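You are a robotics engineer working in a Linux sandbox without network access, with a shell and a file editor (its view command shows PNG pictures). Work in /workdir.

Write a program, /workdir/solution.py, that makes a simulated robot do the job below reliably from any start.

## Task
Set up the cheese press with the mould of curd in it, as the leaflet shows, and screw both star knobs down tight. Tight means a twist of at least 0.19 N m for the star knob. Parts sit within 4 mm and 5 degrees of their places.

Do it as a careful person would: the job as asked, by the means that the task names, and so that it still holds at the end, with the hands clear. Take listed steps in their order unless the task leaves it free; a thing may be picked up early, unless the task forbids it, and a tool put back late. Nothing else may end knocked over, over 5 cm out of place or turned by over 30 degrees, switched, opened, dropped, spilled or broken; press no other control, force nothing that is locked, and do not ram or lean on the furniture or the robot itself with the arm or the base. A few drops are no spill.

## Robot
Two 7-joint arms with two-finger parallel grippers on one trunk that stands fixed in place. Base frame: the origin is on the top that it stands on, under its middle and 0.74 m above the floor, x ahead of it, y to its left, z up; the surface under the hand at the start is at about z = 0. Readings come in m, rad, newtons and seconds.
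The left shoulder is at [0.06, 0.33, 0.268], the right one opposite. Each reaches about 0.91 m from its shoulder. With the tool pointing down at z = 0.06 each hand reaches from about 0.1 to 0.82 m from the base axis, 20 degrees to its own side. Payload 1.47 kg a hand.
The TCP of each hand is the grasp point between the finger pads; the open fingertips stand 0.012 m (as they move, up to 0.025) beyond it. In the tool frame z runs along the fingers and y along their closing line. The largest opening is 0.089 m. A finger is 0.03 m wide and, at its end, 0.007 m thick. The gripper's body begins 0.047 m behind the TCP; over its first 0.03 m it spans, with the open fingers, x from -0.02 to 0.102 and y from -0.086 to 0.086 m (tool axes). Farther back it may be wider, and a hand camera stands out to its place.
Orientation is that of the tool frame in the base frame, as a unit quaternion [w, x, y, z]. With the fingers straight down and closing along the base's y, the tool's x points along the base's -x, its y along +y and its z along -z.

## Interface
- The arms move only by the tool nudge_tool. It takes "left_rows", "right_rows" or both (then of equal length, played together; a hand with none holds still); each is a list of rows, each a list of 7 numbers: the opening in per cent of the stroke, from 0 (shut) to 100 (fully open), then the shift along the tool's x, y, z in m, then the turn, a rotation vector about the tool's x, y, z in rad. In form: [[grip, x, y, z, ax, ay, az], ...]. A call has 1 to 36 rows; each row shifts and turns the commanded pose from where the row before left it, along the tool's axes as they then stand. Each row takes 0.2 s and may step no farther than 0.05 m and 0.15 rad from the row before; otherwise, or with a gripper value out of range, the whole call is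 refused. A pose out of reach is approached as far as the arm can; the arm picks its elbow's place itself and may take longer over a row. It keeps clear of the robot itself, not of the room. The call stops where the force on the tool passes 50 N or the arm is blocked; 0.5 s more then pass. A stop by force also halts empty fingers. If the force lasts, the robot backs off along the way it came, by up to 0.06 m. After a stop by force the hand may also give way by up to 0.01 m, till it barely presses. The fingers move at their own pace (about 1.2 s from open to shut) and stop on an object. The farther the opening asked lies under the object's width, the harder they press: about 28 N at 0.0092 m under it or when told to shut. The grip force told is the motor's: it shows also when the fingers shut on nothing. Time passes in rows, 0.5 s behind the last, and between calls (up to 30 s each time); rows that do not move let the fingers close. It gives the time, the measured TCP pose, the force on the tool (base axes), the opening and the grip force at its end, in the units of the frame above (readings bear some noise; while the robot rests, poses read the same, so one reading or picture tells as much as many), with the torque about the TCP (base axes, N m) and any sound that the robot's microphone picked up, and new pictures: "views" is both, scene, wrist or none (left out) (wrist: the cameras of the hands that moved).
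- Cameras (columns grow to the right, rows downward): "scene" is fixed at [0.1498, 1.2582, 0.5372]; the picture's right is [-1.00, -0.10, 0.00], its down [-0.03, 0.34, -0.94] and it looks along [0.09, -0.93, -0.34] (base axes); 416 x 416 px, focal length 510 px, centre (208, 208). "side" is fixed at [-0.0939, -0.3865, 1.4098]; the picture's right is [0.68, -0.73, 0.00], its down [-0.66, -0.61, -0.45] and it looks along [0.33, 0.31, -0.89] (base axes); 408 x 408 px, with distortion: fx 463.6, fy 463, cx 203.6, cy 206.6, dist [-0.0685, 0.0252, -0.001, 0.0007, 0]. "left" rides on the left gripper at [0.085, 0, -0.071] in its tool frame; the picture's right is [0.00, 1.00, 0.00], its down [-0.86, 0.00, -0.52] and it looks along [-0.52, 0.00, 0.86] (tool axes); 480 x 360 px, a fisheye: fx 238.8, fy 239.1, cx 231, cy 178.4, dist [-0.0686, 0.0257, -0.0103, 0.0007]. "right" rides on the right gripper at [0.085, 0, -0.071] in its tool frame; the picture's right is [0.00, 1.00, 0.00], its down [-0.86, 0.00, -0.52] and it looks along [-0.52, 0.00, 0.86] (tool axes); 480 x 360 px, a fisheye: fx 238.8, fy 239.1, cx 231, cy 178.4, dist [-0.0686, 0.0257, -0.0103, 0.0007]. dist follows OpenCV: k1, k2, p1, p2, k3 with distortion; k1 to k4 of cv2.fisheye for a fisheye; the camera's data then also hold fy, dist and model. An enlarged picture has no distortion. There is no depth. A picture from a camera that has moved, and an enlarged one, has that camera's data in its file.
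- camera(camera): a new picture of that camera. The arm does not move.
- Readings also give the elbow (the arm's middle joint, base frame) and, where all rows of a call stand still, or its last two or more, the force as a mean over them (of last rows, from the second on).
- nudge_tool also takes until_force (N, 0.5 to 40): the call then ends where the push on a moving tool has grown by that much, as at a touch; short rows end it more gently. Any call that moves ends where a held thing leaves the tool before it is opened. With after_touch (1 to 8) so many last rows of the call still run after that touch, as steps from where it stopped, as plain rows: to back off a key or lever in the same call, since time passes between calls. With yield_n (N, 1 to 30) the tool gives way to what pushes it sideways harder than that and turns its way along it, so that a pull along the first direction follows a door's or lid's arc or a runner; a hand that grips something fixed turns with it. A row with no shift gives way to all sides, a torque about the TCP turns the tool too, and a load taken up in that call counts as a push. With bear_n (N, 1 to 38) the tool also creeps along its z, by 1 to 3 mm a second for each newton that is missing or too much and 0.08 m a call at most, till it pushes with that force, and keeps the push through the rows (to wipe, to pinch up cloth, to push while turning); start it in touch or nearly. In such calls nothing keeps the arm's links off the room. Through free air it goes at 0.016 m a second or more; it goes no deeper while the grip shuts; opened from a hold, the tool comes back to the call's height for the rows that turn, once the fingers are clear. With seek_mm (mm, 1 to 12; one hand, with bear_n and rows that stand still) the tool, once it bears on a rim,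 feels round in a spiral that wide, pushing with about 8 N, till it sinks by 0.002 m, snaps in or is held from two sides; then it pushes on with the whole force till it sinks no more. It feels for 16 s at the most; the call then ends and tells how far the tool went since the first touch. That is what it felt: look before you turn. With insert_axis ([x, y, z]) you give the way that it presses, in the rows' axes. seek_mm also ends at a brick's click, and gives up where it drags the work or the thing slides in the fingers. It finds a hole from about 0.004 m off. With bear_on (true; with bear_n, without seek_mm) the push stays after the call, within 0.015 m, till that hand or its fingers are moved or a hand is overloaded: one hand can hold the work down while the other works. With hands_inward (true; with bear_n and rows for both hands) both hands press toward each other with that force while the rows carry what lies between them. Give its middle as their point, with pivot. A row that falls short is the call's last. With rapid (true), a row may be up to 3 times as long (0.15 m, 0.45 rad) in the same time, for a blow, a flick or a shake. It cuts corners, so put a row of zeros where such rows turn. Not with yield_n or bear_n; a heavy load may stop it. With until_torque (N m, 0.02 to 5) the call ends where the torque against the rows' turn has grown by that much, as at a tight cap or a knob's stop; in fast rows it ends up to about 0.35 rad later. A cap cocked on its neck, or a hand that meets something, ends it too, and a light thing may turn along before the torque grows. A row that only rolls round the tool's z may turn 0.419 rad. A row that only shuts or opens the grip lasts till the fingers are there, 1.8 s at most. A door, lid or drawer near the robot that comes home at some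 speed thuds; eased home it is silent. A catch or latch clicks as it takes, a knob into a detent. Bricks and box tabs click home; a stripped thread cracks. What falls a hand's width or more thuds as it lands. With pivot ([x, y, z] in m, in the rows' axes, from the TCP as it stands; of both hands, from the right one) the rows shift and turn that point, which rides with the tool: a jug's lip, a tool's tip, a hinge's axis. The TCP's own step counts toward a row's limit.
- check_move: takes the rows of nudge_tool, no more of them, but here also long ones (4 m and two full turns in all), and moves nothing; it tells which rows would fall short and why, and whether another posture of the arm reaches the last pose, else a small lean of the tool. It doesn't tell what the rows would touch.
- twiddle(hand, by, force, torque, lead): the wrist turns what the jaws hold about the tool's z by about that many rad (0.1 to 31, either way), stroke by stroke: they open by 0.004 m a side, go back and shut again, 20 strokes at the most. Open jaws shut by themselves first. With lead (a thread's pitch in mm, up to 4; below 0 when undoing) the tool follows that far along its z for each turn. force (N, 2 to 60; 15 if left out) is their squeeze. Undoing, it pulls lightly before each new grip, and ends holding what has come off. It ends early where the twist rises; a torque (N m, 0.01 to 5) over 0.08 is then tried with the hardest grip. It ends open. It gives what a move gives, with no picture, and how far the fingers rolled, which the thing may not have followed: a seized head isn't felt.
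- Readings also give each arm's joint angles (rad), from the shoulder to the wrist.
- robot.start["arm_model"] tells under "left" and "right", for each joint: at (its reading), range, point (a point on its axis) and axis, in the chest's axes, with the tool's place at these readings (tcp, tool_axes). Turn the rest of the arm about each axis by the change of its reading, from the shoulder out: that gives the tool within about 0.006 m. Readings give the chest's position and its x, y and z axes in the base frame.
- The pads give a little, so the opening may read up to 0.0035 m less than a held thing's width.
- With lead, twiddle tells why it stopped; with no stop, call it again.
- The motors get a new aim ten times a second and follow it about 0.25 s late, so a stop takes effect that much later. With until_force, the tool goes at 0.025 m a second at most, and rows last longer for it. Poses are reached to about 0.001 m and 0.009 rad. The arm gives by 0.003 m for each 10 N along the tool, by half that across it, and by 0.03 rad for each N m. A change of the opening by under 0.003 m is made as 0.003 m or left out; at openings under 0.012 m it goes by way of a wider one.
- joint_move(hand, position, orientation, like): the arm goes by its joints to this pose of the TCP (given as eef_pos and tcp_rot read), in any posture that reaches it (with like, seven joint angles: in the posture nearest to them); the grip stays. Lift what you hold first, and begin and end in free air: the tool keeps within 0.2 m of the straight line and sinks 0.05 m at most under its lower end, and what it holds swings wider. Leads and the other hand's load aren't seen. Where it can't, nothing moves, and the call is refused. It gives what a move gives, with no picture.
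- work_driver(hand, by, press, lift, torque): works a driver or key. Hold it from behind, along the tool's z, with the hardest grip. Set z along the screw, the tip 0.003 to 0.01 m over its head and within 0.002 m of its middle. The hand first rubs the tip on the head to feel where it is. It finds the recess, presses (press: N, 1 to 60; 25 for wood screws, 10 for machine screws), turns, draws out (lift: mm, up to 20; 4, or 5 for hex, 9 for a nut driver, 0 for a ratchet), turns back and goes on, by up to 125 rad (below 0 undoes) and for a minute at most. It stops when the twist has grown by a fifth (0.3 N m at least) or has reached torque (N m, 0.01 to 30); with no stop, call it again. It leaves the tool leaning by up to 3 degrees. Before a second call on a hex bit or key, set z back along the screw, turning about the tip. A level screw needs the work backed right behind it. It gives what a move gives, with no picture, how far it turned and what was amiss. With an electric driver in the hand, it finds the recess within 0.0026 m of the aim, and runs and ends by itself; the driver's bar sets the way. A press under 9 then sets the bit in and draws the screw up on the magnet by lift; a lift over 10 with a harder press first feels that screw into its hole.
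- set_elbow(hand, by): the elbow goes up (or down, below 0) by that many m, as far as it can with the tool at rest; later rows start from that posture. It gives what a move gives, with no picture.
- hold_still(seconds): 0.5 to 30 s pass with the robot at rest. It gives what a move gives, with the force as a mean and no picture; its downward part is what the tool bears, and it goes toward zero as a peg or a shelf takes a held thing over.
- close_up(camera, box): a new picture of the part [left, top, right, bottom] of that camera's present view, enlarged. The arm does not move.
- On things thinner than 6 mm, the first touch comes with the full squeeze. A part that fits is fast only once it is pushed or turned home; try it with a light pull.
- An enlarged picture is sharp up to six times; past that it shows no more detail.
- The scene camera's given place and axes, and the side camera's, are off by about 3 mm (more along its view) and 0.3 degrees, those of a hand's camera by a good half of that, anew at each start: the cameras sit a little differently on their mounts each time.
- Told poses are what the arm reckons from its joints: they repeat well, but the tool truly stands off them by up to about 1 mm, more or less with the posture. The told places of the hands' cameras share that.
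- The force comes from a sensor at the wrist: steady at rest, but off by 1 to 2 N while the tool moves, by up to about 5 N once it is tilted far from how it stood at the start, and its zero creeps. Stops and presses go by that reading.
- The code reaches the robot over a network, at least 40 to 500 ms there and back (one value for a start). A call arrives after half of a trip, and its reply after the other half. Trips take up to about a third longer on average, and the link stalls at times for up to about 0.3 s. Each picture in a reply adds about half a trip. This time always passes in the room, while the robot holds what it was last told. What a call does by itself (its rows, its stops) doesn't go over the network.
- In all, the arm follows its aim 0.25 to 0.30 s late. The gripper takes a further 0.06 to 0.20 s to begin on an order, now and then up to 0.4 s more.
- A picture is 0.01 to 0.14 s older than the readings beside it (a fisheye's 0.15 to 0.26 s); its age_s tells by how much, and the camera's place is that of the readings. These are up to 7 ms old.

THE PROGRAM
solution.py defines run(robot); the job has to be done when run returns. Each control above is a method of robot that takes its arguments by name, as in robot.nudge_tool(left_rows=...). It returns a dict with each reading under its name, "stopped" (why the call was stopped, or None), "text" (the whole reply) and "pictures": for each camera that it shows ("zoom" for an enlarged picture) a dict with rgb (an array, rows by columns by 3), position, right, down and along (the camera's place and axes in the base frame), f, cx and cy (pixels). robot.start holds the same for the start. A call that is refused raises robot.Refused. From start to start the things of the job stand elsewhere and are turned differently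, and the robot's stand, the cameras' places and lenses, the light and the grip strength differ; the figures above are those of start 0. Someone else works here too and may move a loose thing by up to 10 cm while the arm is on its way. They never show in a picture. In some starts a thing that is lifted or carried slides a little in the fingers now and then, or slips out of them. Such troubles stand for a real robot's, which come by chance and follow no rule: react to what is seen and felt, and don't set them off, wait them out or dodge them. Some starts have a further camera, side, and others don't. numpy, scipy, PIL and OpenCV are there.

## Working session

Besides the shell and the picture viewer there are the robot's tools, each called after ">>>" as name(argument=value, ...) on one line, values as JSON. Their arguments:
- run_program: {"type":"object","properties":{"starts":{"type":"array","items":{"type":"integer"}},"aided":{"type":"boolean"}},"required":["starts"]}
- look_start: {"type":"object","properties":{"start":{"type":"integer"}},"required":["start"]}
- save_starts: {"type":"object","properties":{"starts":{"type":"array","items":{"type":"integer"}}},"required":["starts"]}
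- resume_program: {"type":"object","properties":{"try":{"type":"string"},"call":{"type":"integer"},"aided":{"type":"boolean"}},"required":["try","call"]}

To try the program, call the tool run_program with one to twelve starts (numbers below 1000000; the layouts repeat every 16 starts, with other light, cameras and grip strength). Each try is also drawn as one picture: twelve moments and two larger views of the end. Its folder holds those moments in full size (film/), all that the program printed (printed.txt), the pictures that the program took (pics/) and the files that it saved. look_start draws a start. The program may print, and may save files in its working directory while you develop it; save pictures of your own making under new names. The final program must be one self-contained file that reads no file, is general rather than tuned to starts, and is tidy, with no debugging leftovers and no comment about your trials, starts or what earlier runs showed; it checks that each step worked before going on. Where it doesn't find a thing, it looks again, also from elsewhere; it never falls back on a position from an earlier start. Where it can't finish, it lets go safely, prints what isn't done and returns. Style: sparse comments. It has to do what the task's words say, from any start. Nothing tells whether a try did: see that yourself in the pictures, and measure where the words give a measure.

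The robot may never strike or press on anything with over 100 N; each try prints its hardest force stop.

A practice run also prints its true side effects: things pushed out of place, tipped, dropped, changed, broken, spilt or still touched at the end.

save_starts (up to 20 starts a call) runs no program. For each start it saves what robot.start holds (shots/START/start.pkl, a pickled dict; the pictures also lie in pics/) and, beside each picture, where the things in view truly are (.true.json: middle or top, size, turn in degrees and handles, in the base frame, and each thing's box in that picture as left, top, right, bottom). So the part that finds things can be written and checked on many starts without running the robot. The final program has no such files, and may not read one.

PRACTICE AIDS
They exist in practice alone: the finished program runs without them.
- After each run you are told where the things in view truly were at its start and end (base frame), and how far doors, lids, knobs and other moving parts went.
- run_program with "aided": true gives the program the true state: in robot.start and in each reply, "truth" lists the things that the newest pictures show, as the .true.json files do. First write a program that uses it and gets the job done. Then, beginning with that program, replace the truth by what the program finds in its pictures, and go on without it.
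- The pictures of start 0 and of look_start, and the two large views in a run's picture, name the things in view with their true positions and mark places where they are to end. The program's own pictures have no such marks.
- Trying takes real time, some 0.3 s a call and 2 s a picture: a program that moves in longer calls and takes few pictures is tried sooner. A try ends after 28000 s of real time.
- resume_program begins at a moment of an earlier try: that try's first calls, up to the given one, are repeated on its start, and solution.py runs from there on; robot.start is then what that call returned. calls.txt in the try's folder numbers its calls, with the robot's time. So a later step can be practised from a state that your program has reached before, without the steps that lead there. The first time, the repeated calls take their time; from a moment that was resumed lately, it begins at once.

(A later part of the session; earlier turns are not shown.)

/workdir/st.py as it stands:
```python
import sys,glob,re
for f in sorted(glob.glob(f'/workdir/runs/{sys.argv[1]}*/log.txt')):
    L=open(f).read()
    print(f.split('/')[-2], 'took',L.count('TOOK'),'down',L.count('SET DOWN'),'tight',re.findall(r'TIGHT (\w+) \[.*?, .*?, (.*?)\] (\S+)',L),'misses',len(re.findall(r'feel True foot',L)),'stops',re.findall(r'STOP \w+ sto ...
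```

```bash
cd /workdir && python st.py 043 && grep -n "feel True\|held \|TROUBLE" runs/043_start133/log.txt | head -60
```

```text
043_start132 took 14 down 3 tight [('True', '0.33', '0.01'), ('True', '0.32', '0.02')] misses 9 stops []
043_start133 took 15 down 4 tight [('True', '0.28', '-0.01'), ('True', '0.35', '0.01')] misses 18 stops []
043_start134 took 19 down 7 tight [('True', '0.27', '-0.02'), ('True', '0.27', '-0.03')] misses 18 stops []
043_start135 took 13 down 2 tight [('True', '0.31', '0.0'), ('True', '0.31', '0.0')] misses 8 stops []
043_start136 took 15 down 4 tight [('True', '0.28', '-0.02'), ('True', '0.27', '-0.03')] misses 30 stops []
043_start137 took 13 down 2 tight [('True', '0.31', '0.01'), ('True', '0.31', '0.0')] misses 12 stops []
043_start138 took 14 down 3 tight [('True', '0.28', '-0.01'), ('True', '0.33', '0.0')] misses 10 stops []
043_start139 took 13 down 2 tight [('True', '0.35', '0.01'), ('True', '0.29', '-0.01')] misses 7 stops []
043_start140 took 13 down 2 tight [('True', '0.33', '0.01'), ('True', '0.3', '0.0')] misses 9 stops []
043_start141 took 16 down 4 tight [('True', '0.33', '0.04'), ('True', '0.32', '0.03')] misses 9 stops []
043_start142 took 13 down 2 tight [('True', '0.31', '0.01'), ('True', '0.3', '-0.01')] misses 8 stops []
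043_start159 took 12 down 1 tight [('True', '0.31', '-0.01'), ('True', '0.29', '-0.01')] misses 7 stops []
36:[78 109s] TOOK left whey dish lean 0 held [ 0.0277 59.5    35.6836] q [ 0.154 -0.185 -0.157  2.831 -0.066  0.496  0.333]
45:[82 125s] held True [ 1.6449 59.3478 37.0329] axis [-0.0081  0.0154 -0.9998] err [-0.3  0.7 -0.7] rot [ 4. -2.  3.] F [ 0.  -0.3 -1.4] w 0.0041 gf 25.9
63:[124 194s] TOOK right curd mould lean 0 held [-0.5503 47.3    78.5055] q [-0.162  0.021  0.499  2.438 -0.021  0.688  0.093]
72:[128 210s] held True [-0.82   46.302  79.3915] axis [-0.0008  0.0169 -0.9999] err [-0.1 -0.1 -0.3] rot [ 3. -2.  1.] F [-0.2  0.1 -4.1] w 0.0049 gf 27.1
74:[131 220s] feel True foot [357.47  41.87  34.14  81.39   0.17] err [0.6 0.  0. ] rot [ 0. -3. -2.] F [ 0.   0.1 -2.7] w 0.0049 gf 27.5
83:[149 252s] TOOK left follower disc lean 0 held [-0.2283 -0.     42.2998] q [-0.955 -0.454  0.635  2.965  0.476  0.604 -0.243]
92:[153 268s] held True [-0.6861 -0.0016 42.4074] axis [-0.0041  0.0005 -1.    ] err [0.4 0.2 0.3] rot [ 1. -1.  5.] F [-0.1  0.1 -0.6] w 0.0175 gf 28.2
94:[156 279s] feel True foot [358.62  42.01  83.7  -68.81   0.12] err [1.6 0.2 0.2] rot [-0.  2.  0.] F [-0.3  0.   0.5] w 0.0175 gf 27.8
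103:[174 313s] TOOK right pusher block lean -10 held [ 2.0794  0.     35.5838] q [-0.867 -0.531  0.819  2.96   0.55   0.831 -0.325]
112:[178 316s] held True [ 1.8527  0.1004 35.6107] axis [-0.1753  0.0009 -0.9845] err [ 0.2  0.  -0.2] rot [-5.  2.  2.] F [ 0.1  0.1 -0.5] w 0.0497 gf 27.8
114:[180 322s] feel True foot [ 299.94 -450.14   -0.08  -16.09    0.02] err [-0.  -0.1 -0.1] rot [-1.  1.  1.] F [0.2 0.1 0.6] w 0.0497 gf 28.0
121:[192 342s] TOOK right pusher block lean 0 held [-0.0327 -0.     35.1993] q [-1.079 -0.389  0.74   2.932  0.504  0.562 -0.274]
130:[196 355s] held True [-0.0469  0.15   35.1631] axis [-0.0011 -0.0019 -1.    ] err [-0.8  0.3 -0.8] rot [-4.  1.  9.] F [ 0.5  0.1 -0.7] w 0.0497 gf 27.3
132:[200 367s] feel True foot [356.8   42.28  98.14  66.31   0.25] err [0.3 0.4 0.1] rot [-3.  3. -0.] F [ 0.1 -0.3  0.8] w 0.0497 gf 28.0
141:[218 406s] TOOK left press bar lean 0 held [-33.2251   0.      27.0061] q [-0.442 -0.297  1.663  2.627  0.571  0.564 -0.862]
154:[227 422s] held True [-33.8374  -0.0542  27.2116] axis [-0.0026 -0.     -1.    ] err [ 0.4  0.  -0.3] rot [ 3.  0. -2.] F [ 0.2  0.  -1.8] w 0.0359 gf 28.0
157:[231 437s] feel True foot [357.35  42.26 185.64 -84.16   0.25] err [ 0.6  0.5 -0.2] rot [ 4.  2. -0.] F [0.2 0.  0.2] w 0.0359 gf 27.4
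165:[232 437s] held True [-33.3345   0.0695  29.4131] axis [-0.087   0.0001 -0.9962] err [ 0.6  0.5 -0.2] rot [ 4.  2. -0.] F [0.2 0.  0.2] w 0.0359 gf 27.4
167:[236 445s] feel True foot [356.4   41.99 190.63 -83.8    0.53] err [0.1 1.5 0.1] rot [-9. -2.  6.] F [-2.1 10.1 -5.4] w 0.0359 gf 28.4
175:[237 445s] held True [-32.0286   0.0682  35.7952] axis [-0.189   0.0003 -0.982 ] err [0.1 1.5 0.1] rot [-9. -2.  6.] F [-2.1 10.1 -5.4] w 0.0359 gf 28.4
176:[240 451s] feel True foot [357.69  40.29 197.75 -83.66   0.81] err [-0.6 -0.3  2.6] rot [-14.  -2.   8.] F [-4.6  6.  -3. ] w 0.0359 gf 28.2
184:[241 451s] held True [-31.1362   0.0647  36.5436] axis [-0.1954 -0.     -0.9807] err [-0.6 -0.3  2.6] rot [-14.  -2.   8.] F [-4.6  6.  -3. ] w 0.0359 gf 28.2
185:[244 459s] feel True foot [357.96  40.3  192.82 -84.05   0.98] err [ 1.7 -0.7  0. ] rot [-14.  -9.   2.] F [-0.2  5.3 -2.9] w 0.0359 gf 27.7
193:[245 459s] held True [-30.2516   0.0494  36.8525] axis [-0.2126 -0.0003 -0.9771] err [ 1.7 -0.7  0. ] rot [-14.  -9.   2.] F [-0.2  5.3 -2.9] w 0.0359 gf 27.7
194:[248 467s] feel True foot [357.14  40.36 192.53 -83.94   1.04] err [ 1.  -1.7  0. ] rot [-15. -10.   4.] F [ 0.1  5.1 -2.7] w 0.0359 gf 27.4
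202:[249 467s] held True [-29.883    0.0101  37.1528] axis [-0.231  -0.0006 -0.9729] err [ 1.  -1.7  0. ] rot [-15. -10.   4.] F [ 0.1  5.1 -2.7] w 0.0359 gf 27.4
203:[252 473s] feel True foot [355.85  40.72 190.57 -83.81   0.49] err [0.1 0.7 0. ] rot [-8. -3.  6.] F [0.  3.8 0.9] w 0.0359 gf 27.9
211:[253 473s] held True [-29.5366  -0.0133  37.2403] axis [-0.2416 -0.0004 -0.9704] err [0.1 0.7 0. ] rot [-8. -3.  6.] F [0.  3.8 0.9] w 0.0359 gf 27.9
212:[256 481s] feel True foot [357.82  41.54 185.38 -84.03   0.58] err [-0.5 -0.7  0.2] rot [-10.  -1.   2.] F [ 0.  -0.5 -2.5] w 0.0359 gf 28.0
220:[257 481s] held True [-27.6651   0.0798  38.573 ] axis [-0.3356 -0.     -0.942 ] err [-0.5 -0.7  0.2] rot [-10.  -1.   2.] F [ 0.  -0.5 -2.5] w 0.0359 gf 28.0
221:[257 481s] TROUBLE the press bar does not go into its place
231:[263 494s] held True [-27.6578   0.0897  38.6053] axis [-0.3357 -0.0002 -0.942 ] err [ 0.4 -2.1 -1.8] rot [-6.  2. -2.] F [-0.6 -0.1 -1.3] w 0.0359 gf 28.6
233:[268 504s] feel True foot [390.49 329.98   0.57 -43.82   0.13] err [0.4 0.1 0.2] rot [-2.  0. -1.] F [-1.1  0.   0.5] w 0.0359 gf 28.3
241:[286 538s] TOOK left press bar lean 0 held [-32.4114  -0.      27.6157] q [ 0.187  0.003 -0.122  2.66   0.007  0.478 -0.705]
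253:[293 550s] held True [-32.9959   0.1021  27.8084] axis [-0.0032  0.0011 -1.    ] err [ 0.4  0.1 -0.3] rot [0. 0. 1.] F [ 0.4 -0.1 -1.6] w 0.0359 gf 27.9
264:[310 595s] TOOK left press spring lean -20 held [ 5.7589 -0.     30.6699] q [ 0.869 -0.464  0.613  2.985  0.36   0.937 -0.194]
273:[314 598s] held True [ 5.5703  0.1329 30.6598] axis [-0.3461  0.0027 -0.9382] err [ 0.1 -0.2  0.1] rot [-1. -3.  1.] F [ 0.8  0.5 -1.2] w 0.0219 gf 28.0
275:[320 610s] feel True foot [180.07  90.4    0.22  17.45   0.16] err [0.1 0.4 0.2] rot [1. 4. 0.] F [ 1.1  0.3 -1.1] w 0.0219 gf 27.9
282:[334 632s] TOOK left press spring lean 0 held [ 0.1688 -0.     29.3002] q [ 0.648 -0.326  0.555  2.948  0.36   0.499 -0.141]
292:[338 639s] held True [-0.0024  0.1476 29.5212] axis [-0.0054 -0.001  -1.    ] err [ 0.3 -0.1  0.1] rot [ 1. -2.  7.] F [ 0.   0.  -1.2] w 0.0216 gf 28.1
303:[361 688s] TOOK left press spring lean -20 held [ 5.7661 -0.     30.9967] q [ 0.52  -0.335  0.483  2.92   0.168  0.88  -0.222]
312:[365 692s] held True [ 5.3461  0.005  30.6751] axis [-0.3445  0.0058 -0.9388] err [ 0.1 -0.3  0.1] rot [ 1.  2. -0.] F [ 0.8  0.7 -1.7] w 0.0205 gf 27.1
314:[371 703s] feel True foot [179.9   90.11   0.14 -10.53   0.48] err [-0.3  0.1 -0.1] rot [-3. -2.  0.] F [ 1.1  0.3 -1. ] w 0.0205 gf 27.4
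321:[383 723s] TOOK left press spring lean 0 held [-0.383  -0.     27.9996] q [ 0.66  -0.321  0.541  2.95   0.353  0.494 -0.368]
331:[387 728s] held True [-0.7312  0.3718 28.0707] axis [-0.0057 -0.0012 -1.    ] err [ 0.5 -0.1 -0.1] rot [3. 5. 1.] F [ 0.6  0.2 -1.3] w 0.0205 gf 27.9
343:[407 776s] TOOK right thrust washer lean 0 held [-0.0094  0.     26.5003] q [ 0.213 -0.45   1.234  2.836  0.789  0.62  -0.583]
353:[411 782s] held True [-0.0441  0.0387 26.5415] axis [-0.0033 -0.0012 -1.    ] err [-0.  -0.3  0.1] rot [ 1. -4.  1.] F [ 0.  -0.1 -0.7] w 0.03 gf 28.3
364:[431 817s] TOOK right thrust washer lean 0 held [-0.2764  0.     26.1014] q [-0.096 -0.061  0.686  2.724  0.077  0.469 -1.576]
374:[435 824s] held True [-0.0995  0.0462 26.1785] axis [-0.0047 -0.0042 -1.    ] err [-0.6  0.7 -0.6] rot [-5.  3.  5.] F [ 0.2 -0.1 -0.4] w 0.03 gf 28.3
386:[458 867s] TROUBLE the star knob is not properly in the fingers
398:[477 904s] TOOK right star knob lean 0 held [-0.0268  0.     31.6988] q [-0.143  0.024  0.072  2.613 -0.007  0.504  0.764]
408:[481 911s] held True [-0.0737  0.0463 31.4514] axis [ 0.0036  0.0018 -1.    ] err [-0.9 -0.1  0.1] rot [ 4. -0. -1.] F [ 0.3 -0.2 -0.6] w 0.0373 gf 27.9
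410:[485 919s] feel True foot [366.4  -45.02 221.85   6.41   0.12] err [-0.2 -0.1 -0. ] rot [-0.  2. -1.] F [-0.1 -0.1  0.2] w 0.0373 gf 27.7
411:[487 927s] feel True foot [366.7  -45.16 221.1  139.7    0.21] err [-0.1 -0.2 -0. ] rot [-1. -4.  1.] F [ 0.3 -0.1 -0.2] w 0.0373 gf 28.0
429:[544 1064s] TOOK left star knob lean 0 held [ 0.2994 -0.     32.0017] q [-1.731 -0.864  2.185  1.726  0.824  1.005 -0.644]
440:[549 1072s] held True [ 0.9086  0.1363 31.8181] axis [ 0.0125 -0.0045 -0.9999] err [-0.1  0.1 -0.1] rot [0. 4. 3.] F [ 0.5  0.3 -1.7] w 0.0373 gf 28.0
442:[552 1078s] feel True foot [347.03 130.22 221.09   6.52   0.3 ] err [-0.3  0.7  0.2] rot [ 2.  4. -1.] F [ 0.4  0.  -1. ] w 0.0373 gf 27.4
443:[554 1083s] feel True foot [ 347.95  130.03  221.11 -117.83    0.18] err [ 0.5  0.5 -0. ] rot [3. 1. 2.] F [ 0.5  0.2 -0.9] w 0.0373 gf 28.5
```

```bash
cd /workdir && cat build.sh && wc -l dev/*.py && cat dev/a_vision.py
```

```text
#!/bin/sh
cd /workdir
cat dev/a_vision.py dev/b_robot.py dev/c_task.py > clean.py
if [ "$1" = clean ]; then cp clean.py solution.py; else cat clean.py dev/z_debug.py $1 > solution.py; fi
python -m py_compile solution.py && wc -l clean.py
    18 dev/_res.py
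   526 dev/a_vision.py
   381 dev/a_vision_v0.py
   455 dev/b_robot.py
   669 dev/c_task.py
    24 dev/col.py
    35 dev/drop1.py
    27 dev/e1.py
    32 dev/e2.py
    16 dev/e3.py
    20 dev/e4.py
    21 dev/e5.py
    11 dev/e6.py
     9 dev/e7.py
    31 dev/g1.py
    35 dev/geo.py
    30 dev/k1.py
    30 dev/k2.py
    47 dev/k3.py
    11 dev/knob.py
    69 dev/lib0.py
    25 dev/m1.py
    16 dev/m2.py
     7 dev/mos.py
    21 dev/off.py
     9 dev/shares.py
    12 dev/slides.py
    11 dev/t3.py
     9 dev/t5.py
    16 dev/t6.py
    14 dev/t7.py
     6 dev/t8.py
    19 dev/t_det.py
    12 dev/t_det2.py
    27 dev/t_match.py
    25 dev/u.py
    16 dev/wall.py
    17 dev/x1.py
    15 dev/x2.py
    17 dev/x3.py
    15 dev/x4.py
    25 dev/x5.py
    16 dev/y1.py
   116 dev/z_debug.py
  2963 total
"""Set up the cheese press as its leaflet shows and screw both star knobs tight.

Poses are 4x4 matrices in the base frame; a part's pose is that of the middle of its foot.
"""
from dataclasses import dataclass
from functools import cached_property
from itertools import product

import cv2
import numpy as np
from scipy.optimize import least_squares
from scipy.spatial.transform import Rotation

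UP = np.array([0.0, 0.0, 1.0])
SIDE = {"left": 1, "right": -1}
SHOULDERS = {name: np.array([0.06, 0.33 * side]) for name, side in SIDE.items()}
FEET = [(np.zeros(2), 0.055)] + [(xy, 0.063) for xy in SHOULDERS.values()]
STROKE, PAD, WRIST = 0.089, 0.015, 0.247   # full opening, half a pad's width, wrist behind the TCP
ROLL_LIMIT, SWEEP = 2.7, 4 * np.pi / 3     # of the wrist either way, and of one stroke on a knob
TIGHT = 0.29                               # twist to reach on a knob, with a margin over the 0.19 asked
ATTEMPTS = 8
LEANS = np.radians((-32, 70))              # of the tool, with which a part can be stood on the table
LIFT = 0.018                               # of a part just taken, back along the tool
NARROW = 0.004                             # opening of fingers that push
TUCKED = 0.21                              # distance of a drawn-in hand from its shoulder

# Places to look from, as distance from the shoulder and azimuth (outward is positive).
STATIONS = [(0.23, -1.2), (0.42, -0.7), (0.4, -0.1), (0.24, 0.2)]
MORE_STATIONS = [(0.23, -1.6), (0.36, -1.1), (0.25, -0.6), (0.52, -0.7), (0.5, -0.3), (0.45, 0.3), (0.25, 0.9)]
# Roll of the wrist, and the TCP's distance behind and above the post's end.
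CALIBRATION_VIEWS = [(-1.9, 0.075, 0.06), (-1.9, 0.0, 0.06), (0.0, 0.0, 0.06), (0.0, 0.075, 0.06),
                     (0.0, 0.04, 0.13), (1.9, 0.075, 0.06), (1.9, 0.0, 0.06)]
SHORT = "it fell short"
CHANCE = np.random.default_rng(0)


class Trouble(Exception):
    """A step went wrong and may be tried again."""


# ---------------------------------------------------------------- geometry

def wrap(angle, period=2 * np.pi):
    return (angle + period / 2) % period - period / 2


def turn(vector):
    return Rotation.from_rotvec(vector).as_matrix()


def rotvec(matrix):
    return Rotation.from_matrix(matrix).as_rotvec()


def pose(position=(0, 0, 0), axes=np.eye(3)):
    result = np.eye(4)
    result[:3, :3], result[:3, 3] = axes, position
    return result


def standing(xy, z=0.0, yaw=0.0):
    return pose((xy[0], xy[1], z), turn(UP * yaw))


def hanging(position, yaw, lean=0.0):
    """Tool pointing down with its camera toward yaw; a positive lean raises the camera."""
    return pose(position, turn(UP * yaw) @ np.diag([1, -1, -1]) @ turn((0, lean, 0)))


def raised(frame, by):
    return pose(UP * by) @ frame


def backed(frame, by):
    return frame @ pose((0, 0, -by))


def at_height(frame, z):
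    return raised(frame, z - frame[2, 3])


def carry(frame, points):
    """Points of a frame, or of each of several frames, in the base frame."""
    shift = frame[:3, 3] if frame.ndim == 2 else frame[:, None, :3, 3]
    return np.asarray(points) @ np.swapaxes(frame[..., :3, :3], -1, -2) + shift


def bearing(vector):
    return np.arctan2(vector[1], vector[0])


def heading(angle):
    return np.array([np.cos(angle), np.sin(angle)])


def part_yaw(frame):
    return bearing(frame[:, 0])


def tool_yaw(frame):
    return bearing(frame[:, 1]) + np.pi / 2


def tilt(frame):
    return np.arccos(min(1.0, abs(frame[2, 2])))


def apart(a, b):
    return np.linalg.norm(a[:2, 3] - b[:2, 3])


def corner_distance(a, b):
    """Signed distance to a corner, from the signed distances to its two sides."""
    return np.hypot(np.maximum(a, 0), np.maximum(b, 0)) + np.minimum(np.maximum(a, b), 0)


def line(start, end, step, spin):
    """Poses from start to end, no more than step and spin apart."""
    shift, twist = end[:3, 3] - start[:3, 3], rotvec(end[:3, :3] @ start[:3, :3].T)
    count = int(max(np.linalg.norm(shift) / step, np.linalg.norm(twist) / spin)) + 1
    return [pose(start[:3, 3] + t * shift, turn(t * twist) @ start[:3, :3]) for t in np.arange(1, count + 1) / count]


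# ---------------------------------------------------------------- the parts

def ring(radius, z, count=48, x=0.0, lobes=0.0):
    """Edge points, each followed by its tangent."""
    a = np.linspace(0, 2 * np.pi, count, endpoint=False)
    r, dr = radius + lobes * np.cos(6 * a), -6 * lobes * np.sin(6 * a)
    c, s = np.cos(a), np.sin(a)
    tangent = np.c_[dr * c - r * s, dr * s + r * c, 0 * a]
    return np.c_[x + r * c, r * s, z + 0 * a, tangent / np.hypot(r, dr)[:, None]]


def rectangle(half_x, half_y, z, spacing):
    edges = []
    for sign in (1, -1):
        for x in np.arange(spacing / 2 - half_x, half_x, spacing):
            edges.append((x, sign * half_y, z, -sign, 0, 0))
        for y in np.arange(spacing / 2 - half_y, half_y, spacing):
            edges.append((sign * half_x, y, z, 0, sign, 0))
    return np.array(edges)


@dataclass(eq=False)
class Kind:
    name: str
    stack: list                 # its sections, as (radius, bottom, top)
    edges: np.ndarray           # upper edges
    paint: str = ""
    face: float = 0.0           # height of the face that shows the paint
    half: tuple = (0.0, 0.0)    # half sides, for the rectangular parts
    period: float = 0.0         # turn after which it looks the same; 0 if round
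    skirt: np.ndarray = None    # lower edges; on the near side they stand in for a rounded top's
    shaft: tuple = None         # heights between which its flanks are seen
    hollow: tuple = None        # radius and floor of a vessel's inside
    bore: float = 0.0           # radius of the hole in its foot
    rests: tuple = (0, 90)      # tilts, in degrees, at which it can lie on the table
    reversible: bool = False    # alike at both ends
    width: float = 0.0          # between the pads
    tips: float = 0.0           # height of the fingertips in the grasp
    floor: float = 0.002        # lowest height that a pad's corner may take
    offset: tuple = (0.0, 0.0)  # of the grasp from the part's axis, in tool x and y

    def __post_init__(self):
        self.radius, low, high = max(self.stack)
        self.height, self.waist = self.stack[-1][2], (low + high) / 2
        self.middle = UP * self.height / 2
        self.extent = np.hypot(*self.half) + self.radius
        self.blur = min(self.extent, 0.04) / 5
        rims = [self.edges, self.edges * (1, 1, 0, 1, 1, 1) if any(self.half) else ring(self.stack[0][0], 0, 64)]
        rims += [ring(self.bore, 0, 24)] if self.bore else []
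        self.rims = np.vstack(rims + ([] if self.skirt is None else [self.skirt]))

    def distance(self, frame, points):
        """Level distance of points from the part's footprint."""
        x, y = np.moveaxis((points[..., :2] - frame[:2, 3]) @ frame[:2, :2], -1, 0)
        return corner_distance(np.abs(x) - self.half[0], np.abs(y) - self.half[1]) - self.radius

    def depth(self, points):
        """Signed distance from its surface of points in the part's own frame."""
        x, y, z = np.moveaxis(points, -1, 0)
        level = corner_distance(np.abs(x) - self.half[0], np.abs(y) - self.half[1])
        solid = np.min([corner_distance(level - r, np.maximum(low - z, z - high)) for r, low, high in self.stack], 0)
        return np.maximum(solid, -corner_distance(level - self.hollow[0], self.hollow[1] - z)) if self.hollow else solid

    def contours(self, eyes, stride):
        """Rims and flanks for each of several eyes anywhere round the part, and whether each is in sight."""
        edges = [np.broadcast_to(self.rims[::stride], (len(eyes), *self.rims[::stride].shape))]
        for radius, low, high in [] if any(self.half) else self.stack:
            spread = np.arccos(np.minimum(1, radius / np.hypot(*eyes.T[:2])))[:, None, None] * [[-1], [1]]
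            heights = np.linspace(low, high, 3 + int(20 * (high - low) / self.height / stride))[1:-1]
            a, z = np.broadcast_arrays(bearing(eyes.T)[:, None, None] + spread, heights)
            edges.append(np.stack([radius * np.cos(a), radius * np.sin(a), z, 0 * a, 0 * a, 0 * a + 1], -1).reshape(len(eyes), -1, 6))
        edges = np.concatenate(edges, 1).astype(np.float32)
        rays = eyes[:, None].astype(np.float32) - edges[..., :3]
        rays /= np.linalg.norm(rays, axis=2, keepdims=True)
        return edges, np.all([self.depth(edges[..., :3] + d * rays) > -0.0006 for d in (0.002, 0.007, 0.018)], 0)

    def outline(self, eye):
        """The edges that are seen from an eye above, in the part's own frame."""
        edges = [self.edges]
        if self.skirt is not None:
            sight = eye - self.skirt[:, :3]
            facing = (np.cross(self.skirt[:, 3:], UP) * sight).sum(1) / np.linalg.norm(sight, axis=1)
            edges = [self.edges[facing < 0.1], self.skirt[(facing > 0.1) & (self.skirt[:, :2] @ eye[:2] > 0)]]
        if self.shaft:
            spread = np.arccos(min(1.0, self.radius / np.linalg.norm(eye[:2])))
            for a in (bearing(eye) - spread, bearing(eye) + spread):
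                edges.append([(*self.radius * heading(a), z, *UP) for z in np.linspace(*self.shaft, 10)])
        return np.vstack(edges)


POST_X, POST_TOP, PITCH = 0.088, 0.222, 0.0015
POST = Kind("post", [(0.005, 0, POST_TOP)], ring(0.004, POST_TOP), shaft=(0.213, 0.2205))
BASE = Kind("press base", [(0, 0, 0.034)], np.r_[rectangle(0.12, 0.082, 0.034, 0.008), ring(0.063, 0.034)],
            "wood", 0.034, half=(0.12, 0.082), period=np.pi)
DISH = Kind("whey dish", [(0.062, 0, 0.024)], np.r_[ring(0.062, 0.024, 64), ring(0.059, 0.024, 64)],
            "steel", 0.016, hollow=(0.059, 0.004), rests=(0, 180), width=0.005, tips=0.011, floor=0.008, offset=(0.0, 0.0595))
MOULD = Kind("curd mould", [(0.05, 0, 0.074)], np.r_[ring(0.05, 0.074, 64), ring(0.047, 0.074, 64)],
             "cream", 0.066, hollow=(0.047, 0.05), rests=(0, 90, 180), width=0.005, tips=0.054, floor=0.054, offset=(0.0, 0.0473))
FOLLOWER = Kind("follower disc", [(0.046, 0, 0.014), (0.009, 0.014, 0.038)], np.r_[ring(0.046, 0.014, 72), ring(0.007, 0.038, 24)],
                "wood", 0.014, rests=(0, 147), width=0.018, tips=0.017, floor=0.0165)
PUSHER = Kind("pusher block", [(0.025, 0, 0.052), (0.004, 0.052, 0.063)], np.r_[ring(0.025, 0.052, 64), ring(0.003, 0.063, 16)],
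              "brown", 0.052, bore=0.0105, width=0.05, tips=0.013)
BAR = Kind("press bar", [(0, 0, 0.018)],
           np.vstack([rectangle(0.112, 0.018, 0.018, 0.006)] + [ring(0.0058, 0.018, 24, x) for x in (-POST_X, 0, POST_X)]),
           "wood", 0.018, half=(0.112, 0.018), period=np.pi, reversible=True, width=0.036, tips=0.003, offset=(0.033, 0.0))
SPRING = Kind("press spring", [(0.011, 0, 0.036)], np.r_[ring(0.011, 0.036), ring(0.006, 0.036, 32)],
              "red", 0.03, bore=0.006, reversible=True, width=0.022, tips=0.004)
WASHER = Kind("thrust washer", [(0.015, 0, 0.009)], np.r_[ring(0.015, 0.009), ring(0.0055, 0.009, 32)],
              "brass", 0.008, bore=0.0055, rests=(0, 0, 90), reversible=True, width=0.03, tips=0.002)
KNOB = Kind("star knob", [(0.012, 0, 0.013), (0.02, 0.013, 0.0275)], ring(0.019, 0.0268, 96, lobes=0.00295),
            "black", 0.025, period=np.pi / 3, skirt=ring(0.019, 0.013, 96, lobes=0.00295), bore=0.005,
            rests=(0, 62, 90, 180), width=0.038, tips=0.008)
STOCK = {BASE: 1, BAR: 1, MOULD: 1, DISH: 1, FOLLOWER: 1, PUSHER: 1, SPRING: 2, WASHER: 2, KNOB: 2}

# Ranges of log red/blue, log red/green and log brightness, each relative to the table top.
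PAINTS = {
    "table": [((-9, 0.25), (-9, 0.14), (-9, 0.7))],
    "wood": [((0.78, 1.4), (0.3, 0.56), (-0.05, 9))],
    "steel": [((0.28, 0.78), (0.12, 0.42), (-0.5, 9))],
    "cream": [((0.45, 0.9), (0.1, 0.36), (0.15, 9))],
    "brown": [((0.52, 1.5), (0.27, 0.78), (-1.0, 0.15))],
    "red": [((0.75, 9), (0.68, 9), (-9, 9))],
    "brass": [((0.8, 9), (0.15, 0.75), (-9, 9)), ((0.35, 9), (0.1, 0.75), (0.55, 9))],
    "black": [((0.25, 0.8), (0.1, 0.42), (-9, 0.15))],
}


# ---------------------------------------------------------------- vision

def remap(image, pixels):
    flat = pixels.reshape(-1, 2).astype(np.float32)
    block = np.pad(flat, ((0, -len(flat) % 1024), (0, 0))).reshape(-1, 1024, 2)
    values = cv2.remap(image, block, None, cv2.INTER_LINEAR, borderMode=cv2.BORDER_CONSTANT)
    return values.reshape(len(block) * 1024, -1)[:len(flat)].reshape(*pixels.shape[:-1], -1)


def grid(low, high, cell, z=0.0):
    x, y = np.meshgrid(*(np.arange(a, b, cell) for a, b in zip(low, high)))
    return np.dstack([x, y, 0 * x + z])


def camera_pose(picture):
    return pose(picture["position"], turn(rotvec(np.array([picture["right"], picture["down"], picture["along"]]).T)))


class View:
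    """A picture of a hand's camera; mount corrects the camera's told pose."""

    def __init__(self, picture, told, mount):
        self.picture, self.told, self.frame = picture, told, told @ mount
        self.rgb = np.asarray(picture["rgb"], np.float32)
        self.eye = self.frame[:3, 3]

    def local(self, points):
        return (points - self.eye) @ self.frame[:3, :3]

    def pixels(self, points):
        pic, p = self.picture, self.local(points)
        if pic.get("model") == "fisheye":
            r = np.hypot(p[..., 0], p[..., 1]) + 1e-9
            a = np.arctan2(r, p[..., 2])
            scale = a * np.polyval([*pic["dist"][::-1], 1], a * a) / r
        else:
            scale = 1 / np.maximum(p[..., 2], 1e-6)
        return p[..., :2] * scale[..., None] * (pic["f"], pic.get("fy", pic["f"])) + (pic["cx"], pic["cy"])

    def inside(self, pixels, margin=2):
        return ((pixels > margin) & (pixels < np.array(self.rgb.shape[1::-1]) - 1 - margin)).all(-1)

    def shows(self, points):
        """Whether points are in the picture and not behind the open gripper."""
        x, y, z = np.moveaxis(self.local(points), -1, 0)
        free = (y < 0.13 * z) | ((y < 0.55 * z) & (np.abs(x) < 0.3 * z))
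        return free & (np.hypot(x, y) < 1.4 * z) & self.inside(self.pixels(points))

    @cached_property
    def colours(self):
        logs = np.log(cv2.GaussianBlur(self.rgb, (0, 0), 0.7) + 4)
        return np.dstack([logs[..., 0] - logs[..., 2], logs[..., 0] - logs[..., 1],
                          np.log(np.exp(logs).mean(2))])

    @cached_property
    def table_colour(self):
        points = grid((0.0, -0.6), (0.7, 0.7), 0.005)
        seen = remap(self.colours, self.pixels(points[self.shows(points)]))
        bluest = np.percentile(seen[:, 0], 15)
        return np.median(seen[seen[:, 0] < bluest + 0.1], axis=0)

    def painted(self, points, paint):
        colours = remap(self.colours, self.pixels(points)) - self.table_colour
        return np.max([np.clip(0.5 + np.minimum(colours - box[:, 0], box[:, 1] - colours) / 0.1, 0, 1).min(-1)
                       for box in np.array(PAINTS[paint])], axis=0)

    def gradients(self, sigma):
        smooth = cv2.GaussianBlur(self.rgb, (0, 0), sigma)
        return [cv2.Sobel(smooth, cv2.CV_32F, *order, scale=sigma / 8) for order in ((1, 0), (0, 1))]

    @cached_property
    def slopes(self):
        return self.gradients(1.0)

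    @cached_property
    def grain(self):
        gx, gy = self.slopes
        return np.sqrt(4 * np.median((gx * gx + gy * gy).sum(2)) + 2.0)

    def edge_field(self, sigma=1.0):
        """Edge direction as a doubled angle; unit length on clear edges."""
        gx, gy = self.gradients(sigma)
        xx, yy, xy = (gx * gx).sum(2), (gy * gy).sum(2), (gx * gy).sum(2)
        return np.dstack([xx - yy, 2 * xy]) / (xx + yy + np.float32(self.grain ** 2))[..., None]

    def normals(self, points, tangents):
        along = self.pixels(points + 1e-4 * tangents) - self.pixels(points)
        return along[..., ::-1] * (1, -1) / (np.linalg.norm(along, axis=-1, keepdims=True) + 1e-12)

    def edge_offsets(self, pixels, normals, window):
        """Distance along each normal to the best edge within window, and that edge's weight."""
        steps = np.arange(-window, window + 0.1, 0.5)
        line = pixels[:, None] + steps[:, None] * normals[:, None]
        gx, gy = (remap(slope, line) for slope in self.slopes)
        strength = np.linalg.norm(gx * normals[:, None, :1] + gy * normals[:, None, 1:], axis=2)
        before, here, after = strength[:, :-2], strength[:, 1:-1], strength[:, 2:]
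        merit = here * (here >= before) * (here > after) * np.exp(-(steps[1:-1] / window) ** 2)
        best = np.arange(len(pixels)), merit.argmax(1)
        bend = np.minimum(before[best] - 2 * here[best] + after[best], -1e-6)
        offsets = steps[1:-1][best[1]] + np.clip(0.25 * (before[best] - after[best]) / bend, -0.5, 0.5)
        weights = merit[best] ** 2 / (merit[best] ** 2 + 4 * self.grain ** 2)
        return offsets, weights * self.inside(pixels, window)


def support(field, pixels, normals):
    """How well an edge field bears out edges with these normals, from -1 to 1."""
    edges, x, y = remap(field, pixels), normals[..., 0], normals[..., 1]
    return edges[..., 0] * (x * x - y * y) + edges[..., 1] * 2 * x * y


def match(view, kind, guess, spans, tool=None):
    """Fit a part's edges to a picture.

    spans: how far guess may be off along and about the base's axes, or those of the tool that holds it.
    Returns the pose and the share of the edges that the picture bears out.
    """
    spans = np.array(spans, float)
    outline = kind.outline(carry(np.linalg.inv(guess), view.eye))
    axes, pivot = (np.eye(3), carry(guess, UP * kind.height)) if tool is None else (tool[:3, :3], carry(tool, UP * 0.018))
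    arms, tangents = carry(guess, outline[:, :3]) - pivot, outline[:, 3:] @ guess[:3, :3].T

    def moved(x):
        return (pivot + x[..., :3] @ axes.T)[..., None, :] + arms @ np.swapaxes(turn(x[..., 3:] @ axes.T), -1, -2)

    def normals_at(x):
        return view.normals(moved(x), tangents @ turn(axes @ x[3:]).T)

    lever = np.r_[1, 1, 1, [np.linalg.norm(np.cross(arms, axis), axis=1).max() for axis in axes.T]]
    per_metre = view.picture["f"] / view.local(pivot)[2]
    cell = max(0.0004, 1.5 / per_metre)
    while np.prod(2 * np.round(spans * lever / cell) + 1) > 12000:
        cell *= 1.1
    ticks = [np.arange(-n, n + 1) * cell / arm for n, arm in zip(np.round(spans * lever / cell), lever)]
    field = cv2.GaussianBlur(view.edge_field(), (0, 0), max(0.7, 0.4 * cell * per_metre))
    best, x = -np.inf, None
    for spin in ticks[5]:
        trials = np.stack(np.meshgrid(*ticks[:5], [spin]), -1).reshape(-1, 6)
        scores = support(field, view.pixels(moved(trials)), normals_at(np.r_[np.zeros(5), spin])).mean(1)
        if scores.max() > best:
            best, x = scores.max(), trials[scores.argmax()]

    free = np.flatnonzero(spans)
    for window in np.round(np.geomspace(max(4.0, 1.3 * cell * per_metre), 3.0, 6)):
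        pixels, normals = view.pixels(moved(x)), normals_at(x)
        offsets, weights = view.edge_offsets(pixels, normals, window)
        shifted = view.pixels(moved(x + 1e-6 * np.eye(6)[free]))
        jacobian = ((shifted - pixels) * normals).sum(-1).T / 1e-6
        prior, step = np.diag(9 / spans[free] ** 2), np.zeros(len(free))
        for _ in range(5):
            w = weights / (1 + ((offsets - jacobian @ step) / (window / 4)) ** 2)
            step = np.linalg.solve((jacobian.T * w) @ jacobian + prior, (jacobian.T * w) @ offsets - prior @ x[free])
        x[free] += step

    shown = view.inside(view.pixels(moved(x)))
    borne = support(view.edge_field(), view.pixels(moved(x)), normals_at(x)) > 0.5
    found = pose(pivot + axes @ x[:3], turn(axes @ x[3:])) @ pose(-pivot) @ guess
    return found, (borne & shown).sum() / max(shown.sum(), 0.6 * len(shown))


def match_held(view, kind, tool, held):
    """Fit a part in the fingers, where it may have slid down or swung between the pads."""
    sag, swing, spin = 0.03 * bool(kind.offset[1]), 0.02 if kind is KNOB else 0.15, 0.015 * any(kind.half)
    found, share = match(view, kind, tool @ held, (0.001, 0.001, 0.001, sag, 0.02, spin), tool)
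    for drop in np.arange(0, 0.026, 0.005):
        slid, better = match(view, kind, raised(tool @ held, -drop), (0.001, 0.001, 0.003, sag, swing, spin), tool)
        if better > share + 0.08:
            found, share = slid, better
    return found, share


def lug_bearing(view, dish):
    """Direction of one of the dish's six lugs: theirs are the only radial edges in it."""
    a, r = np.meshgrid(np.radians(np.arange(0, 360, 0.5)), np.linspace(0.05, 0.056, 7))
    band = remap(view.rgb, view.pixels(carry(dish, np.dstack([r * np.cos(a), r * np.sin(a), 0 * a + 0.011]))))
    change = np.linalg.norm(np.roll(band, 2, 1) - np.roll(band, -2, 1), axis=2)
    change = change ** 2 / (change ** 2 + (4 * np.median(change) + 2) ** 2)
    return part_yaw(dish) + np.angle((change * np.exp(6j * a)).sum()) / 6


def candidates(view, kind, cell=0.002):
    """Scored guesses at a part on the table: its paint within its outline, and bare table round it."""
    points = grid(view.eye[:2] - 0.45, view.eye[:2] + 0.45, cell, kind.face)
    shown = view.shows(points)
    table = view.painted(points, "table")
    inner = (shown * (1 - table) * (0.5 + 0.5 * view.painted(points, kind.paint))).astype(np.float32)
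    outer = (shown * table).astype(np.float32)
    size = (int((kind.extent + 0.015) / cell) + 0.1) * cell
    stencil = grid((-size, -size), (size + cell / 2, size + cell / 2), cell)
    best, yaws = np.zeros_like(inner), np.zeros_like(inner)
    for yaw in np.radians(np.arange(0, 180, 3)) if any(kind.half) else [0.0]:
        distance = kind.distance(standing((0, 0), 0, yaw), stencil)
        body, margin = distance < -0.002, (distance > 0.004) & (distance < 0.013)
        score = cv2.filter2D(inner, -1, body / body.sum()) * cv2.filter2D(outer, -1, margin / margin.sum())
        yaws[score > best] = yaw
        best = np.maximum(best, score)
    found = []
    while len(found) < 6 and best.max() > 0.25:
        at = np.unravel_index(best.argmax(), best.shape)
        found.append((best[at], kind, standing(points[at], 0, yaws[at])))
        best[kind.distance(found[-1][2], points) < kind.radius + kind.half[1]] = 0
    return found


def about_middle(kind, axes, shifts):
    """Poses that turn a part about its middle and then shift it."""
    frames = np.tile(np.eye(4), (len(axes), 1, 1))
    frames[:, :3, :3], frames[:, :3, 3] = axes, shifts + kind.middle - axes @ kind.middle
    return frames


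def tumbled(kind, places):
    """Random poses of a part with its middle at places; most lie as it can on a table, and no bar stands on end."""
    count = len(places)
    angles = CHANCE.random((count, 3)) ** (1, 2, 1) * (360, 180, 360)
    resting = CHANCE.random(count) < 0.6
    angles[resting, 1], angles[resting, 2] = CHANCE.choice(kind.rests, resting.sum()), 90
    frames = about_middle(kind, Rotation.from_euler("ZYZ", angles, degrees=True).as_matrix(), places - kind.middle)
    return frames[np.abs(frames[:, 2, 0]) * kind.half[0] < 0.07]


def rested(kind, frame):
    """The pose turned to the nearest tilt at which the part can lie on a flat top."""
    angle, hinge = np.arccos(np.clip(frame[2, 2], -1, 1)), np.cross(frame[2, :3], UP) + (1e-9, 0, 0)
    rests = np.radians(kind.rests + (180,) * kind.reversible)
    change = rests[np.abs(rests - angle).argmin()] - angle
    return frame @ about_middle(kind, turn([change * hinge / np.linalg.norm(hinge)]), 0)[0]


def agreement(view, kind, frames, blur, stride=3):
    """How well a picture shows a part at each of these poses: a merit, and the share of its edges.

    The merit grows with edges that are borne out in all directions, and with its paint inside but not round it.
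    """
    sigma = max(1.0, blur * view.picture["f"] / np.linalg.norm(np.median(frames[:, :3, 3], 0) - view.eye))
    field, merits, shares = view.edge_field(sigma), [], []
    halo = ring(1.15 * np.hypot(kind.extent, kind.height / 2), 0, 8)[:, :3] @ view.frame[:3, :3].T
    for some in np.array_split(frames, 1 + len(frames) // 2000):
        edges, seen = kind.contours(carry(np.linalg.inv(some), view.eye[None])[:, 0], stride)
        points = carry(some, edges[..., :3])
        seen &= view.shows(points)
        normals = view.normals(points, carry(some, edges[..., 3:]) - some[:, None, :3, 3])
        borne = (support(field, view.pixels(points), normals) - 0.2) * seen
        one_sided = np.abs((np.maximum(borne, 0) * (normals @ (1, 1j)) ** 2).mean(1))
        inner = carry(some, 0.6 * kind.rims[::len(kind.rims) // 12, :3] + 0.4 * kind.middle)
        paint = (view.painted(inner, kind.paint) - view.painted(inner, "table")).mean(1)
        paint -= view.painted(carry(some, kind.middle[None]) + halo, kind.paint).mean(1)
        merits.append(borne.mean(1) - 0.6 * one_sided + 0.3 * paint)
        shares.append((borne > 0.3).sum(1) / np.maximum(seen.sum(1), 0.4 * seen.shape[1]))
    return np.concatenate(merits), np.concatenate(shares)


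def breed(views, kind, frames, coarse, fine, chains=24, brood=40, level=False):
    """Improve the best of many poses by random steps that grow ever finer; level steps keep height and tilt.

    Returns the poses and their merits, the best first.
    """
    def merit(poses, blur):
        return np.mean([agreement(view, kind, poses, blur / 2)[0] for view in views], 0)

    frames = frames[np.argsort(-merit(frames, coarse))]
    looks = np.round(np.c_[carry(frames, kind.middle[None])[:, 0] / kind.extent, 1.5 * frames[:, :3, 2]])
    frames = frames[np.sort(np.unique(looks, axis=0, return_index=True)[1])][:chains]
    levers = np.array([np.linalg.norm(np.cross(kind.rims[:, :3] - kind.middle, axis), axis=1).max() for axis in np.eye(3)])
    for blur in np.geomspace(coarse, fine, 14):
        steps = CHANCE.normal(0, 0.7 * blur, (len(frames), brood, 6)) / np.r_[1, 1, 1, levers]
        if level:
            up = frames[:, None, 2, :3]
            rise, swing = (up * (part * up).sum(2, keepdims=True) for part in np.split(steps, 2, 2))
            steps = np.dstack([steps[..., :3] - rise, swing + UP * steps[..., 5:]])
        flat = steps.reshape(-1, 6)
        merits = merit(np.repeat(frames, brood, 0) @ about_middle(kind, turn(flat[:, 3:]), flat[:, :3]), blur)
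        best = np.argsort(-merits.reshape(-1, brood))[:, :5]
        step = np.take_along_axis(steps, best[..., None], 1).mean(1)
        frames = frames @ about_middle(kind, turn(step[:, 3:]), step[:, :3])
    merits = merit(frames, fine)
    return frames[np.argsort(-merits)], -np.sort(-merits)
```

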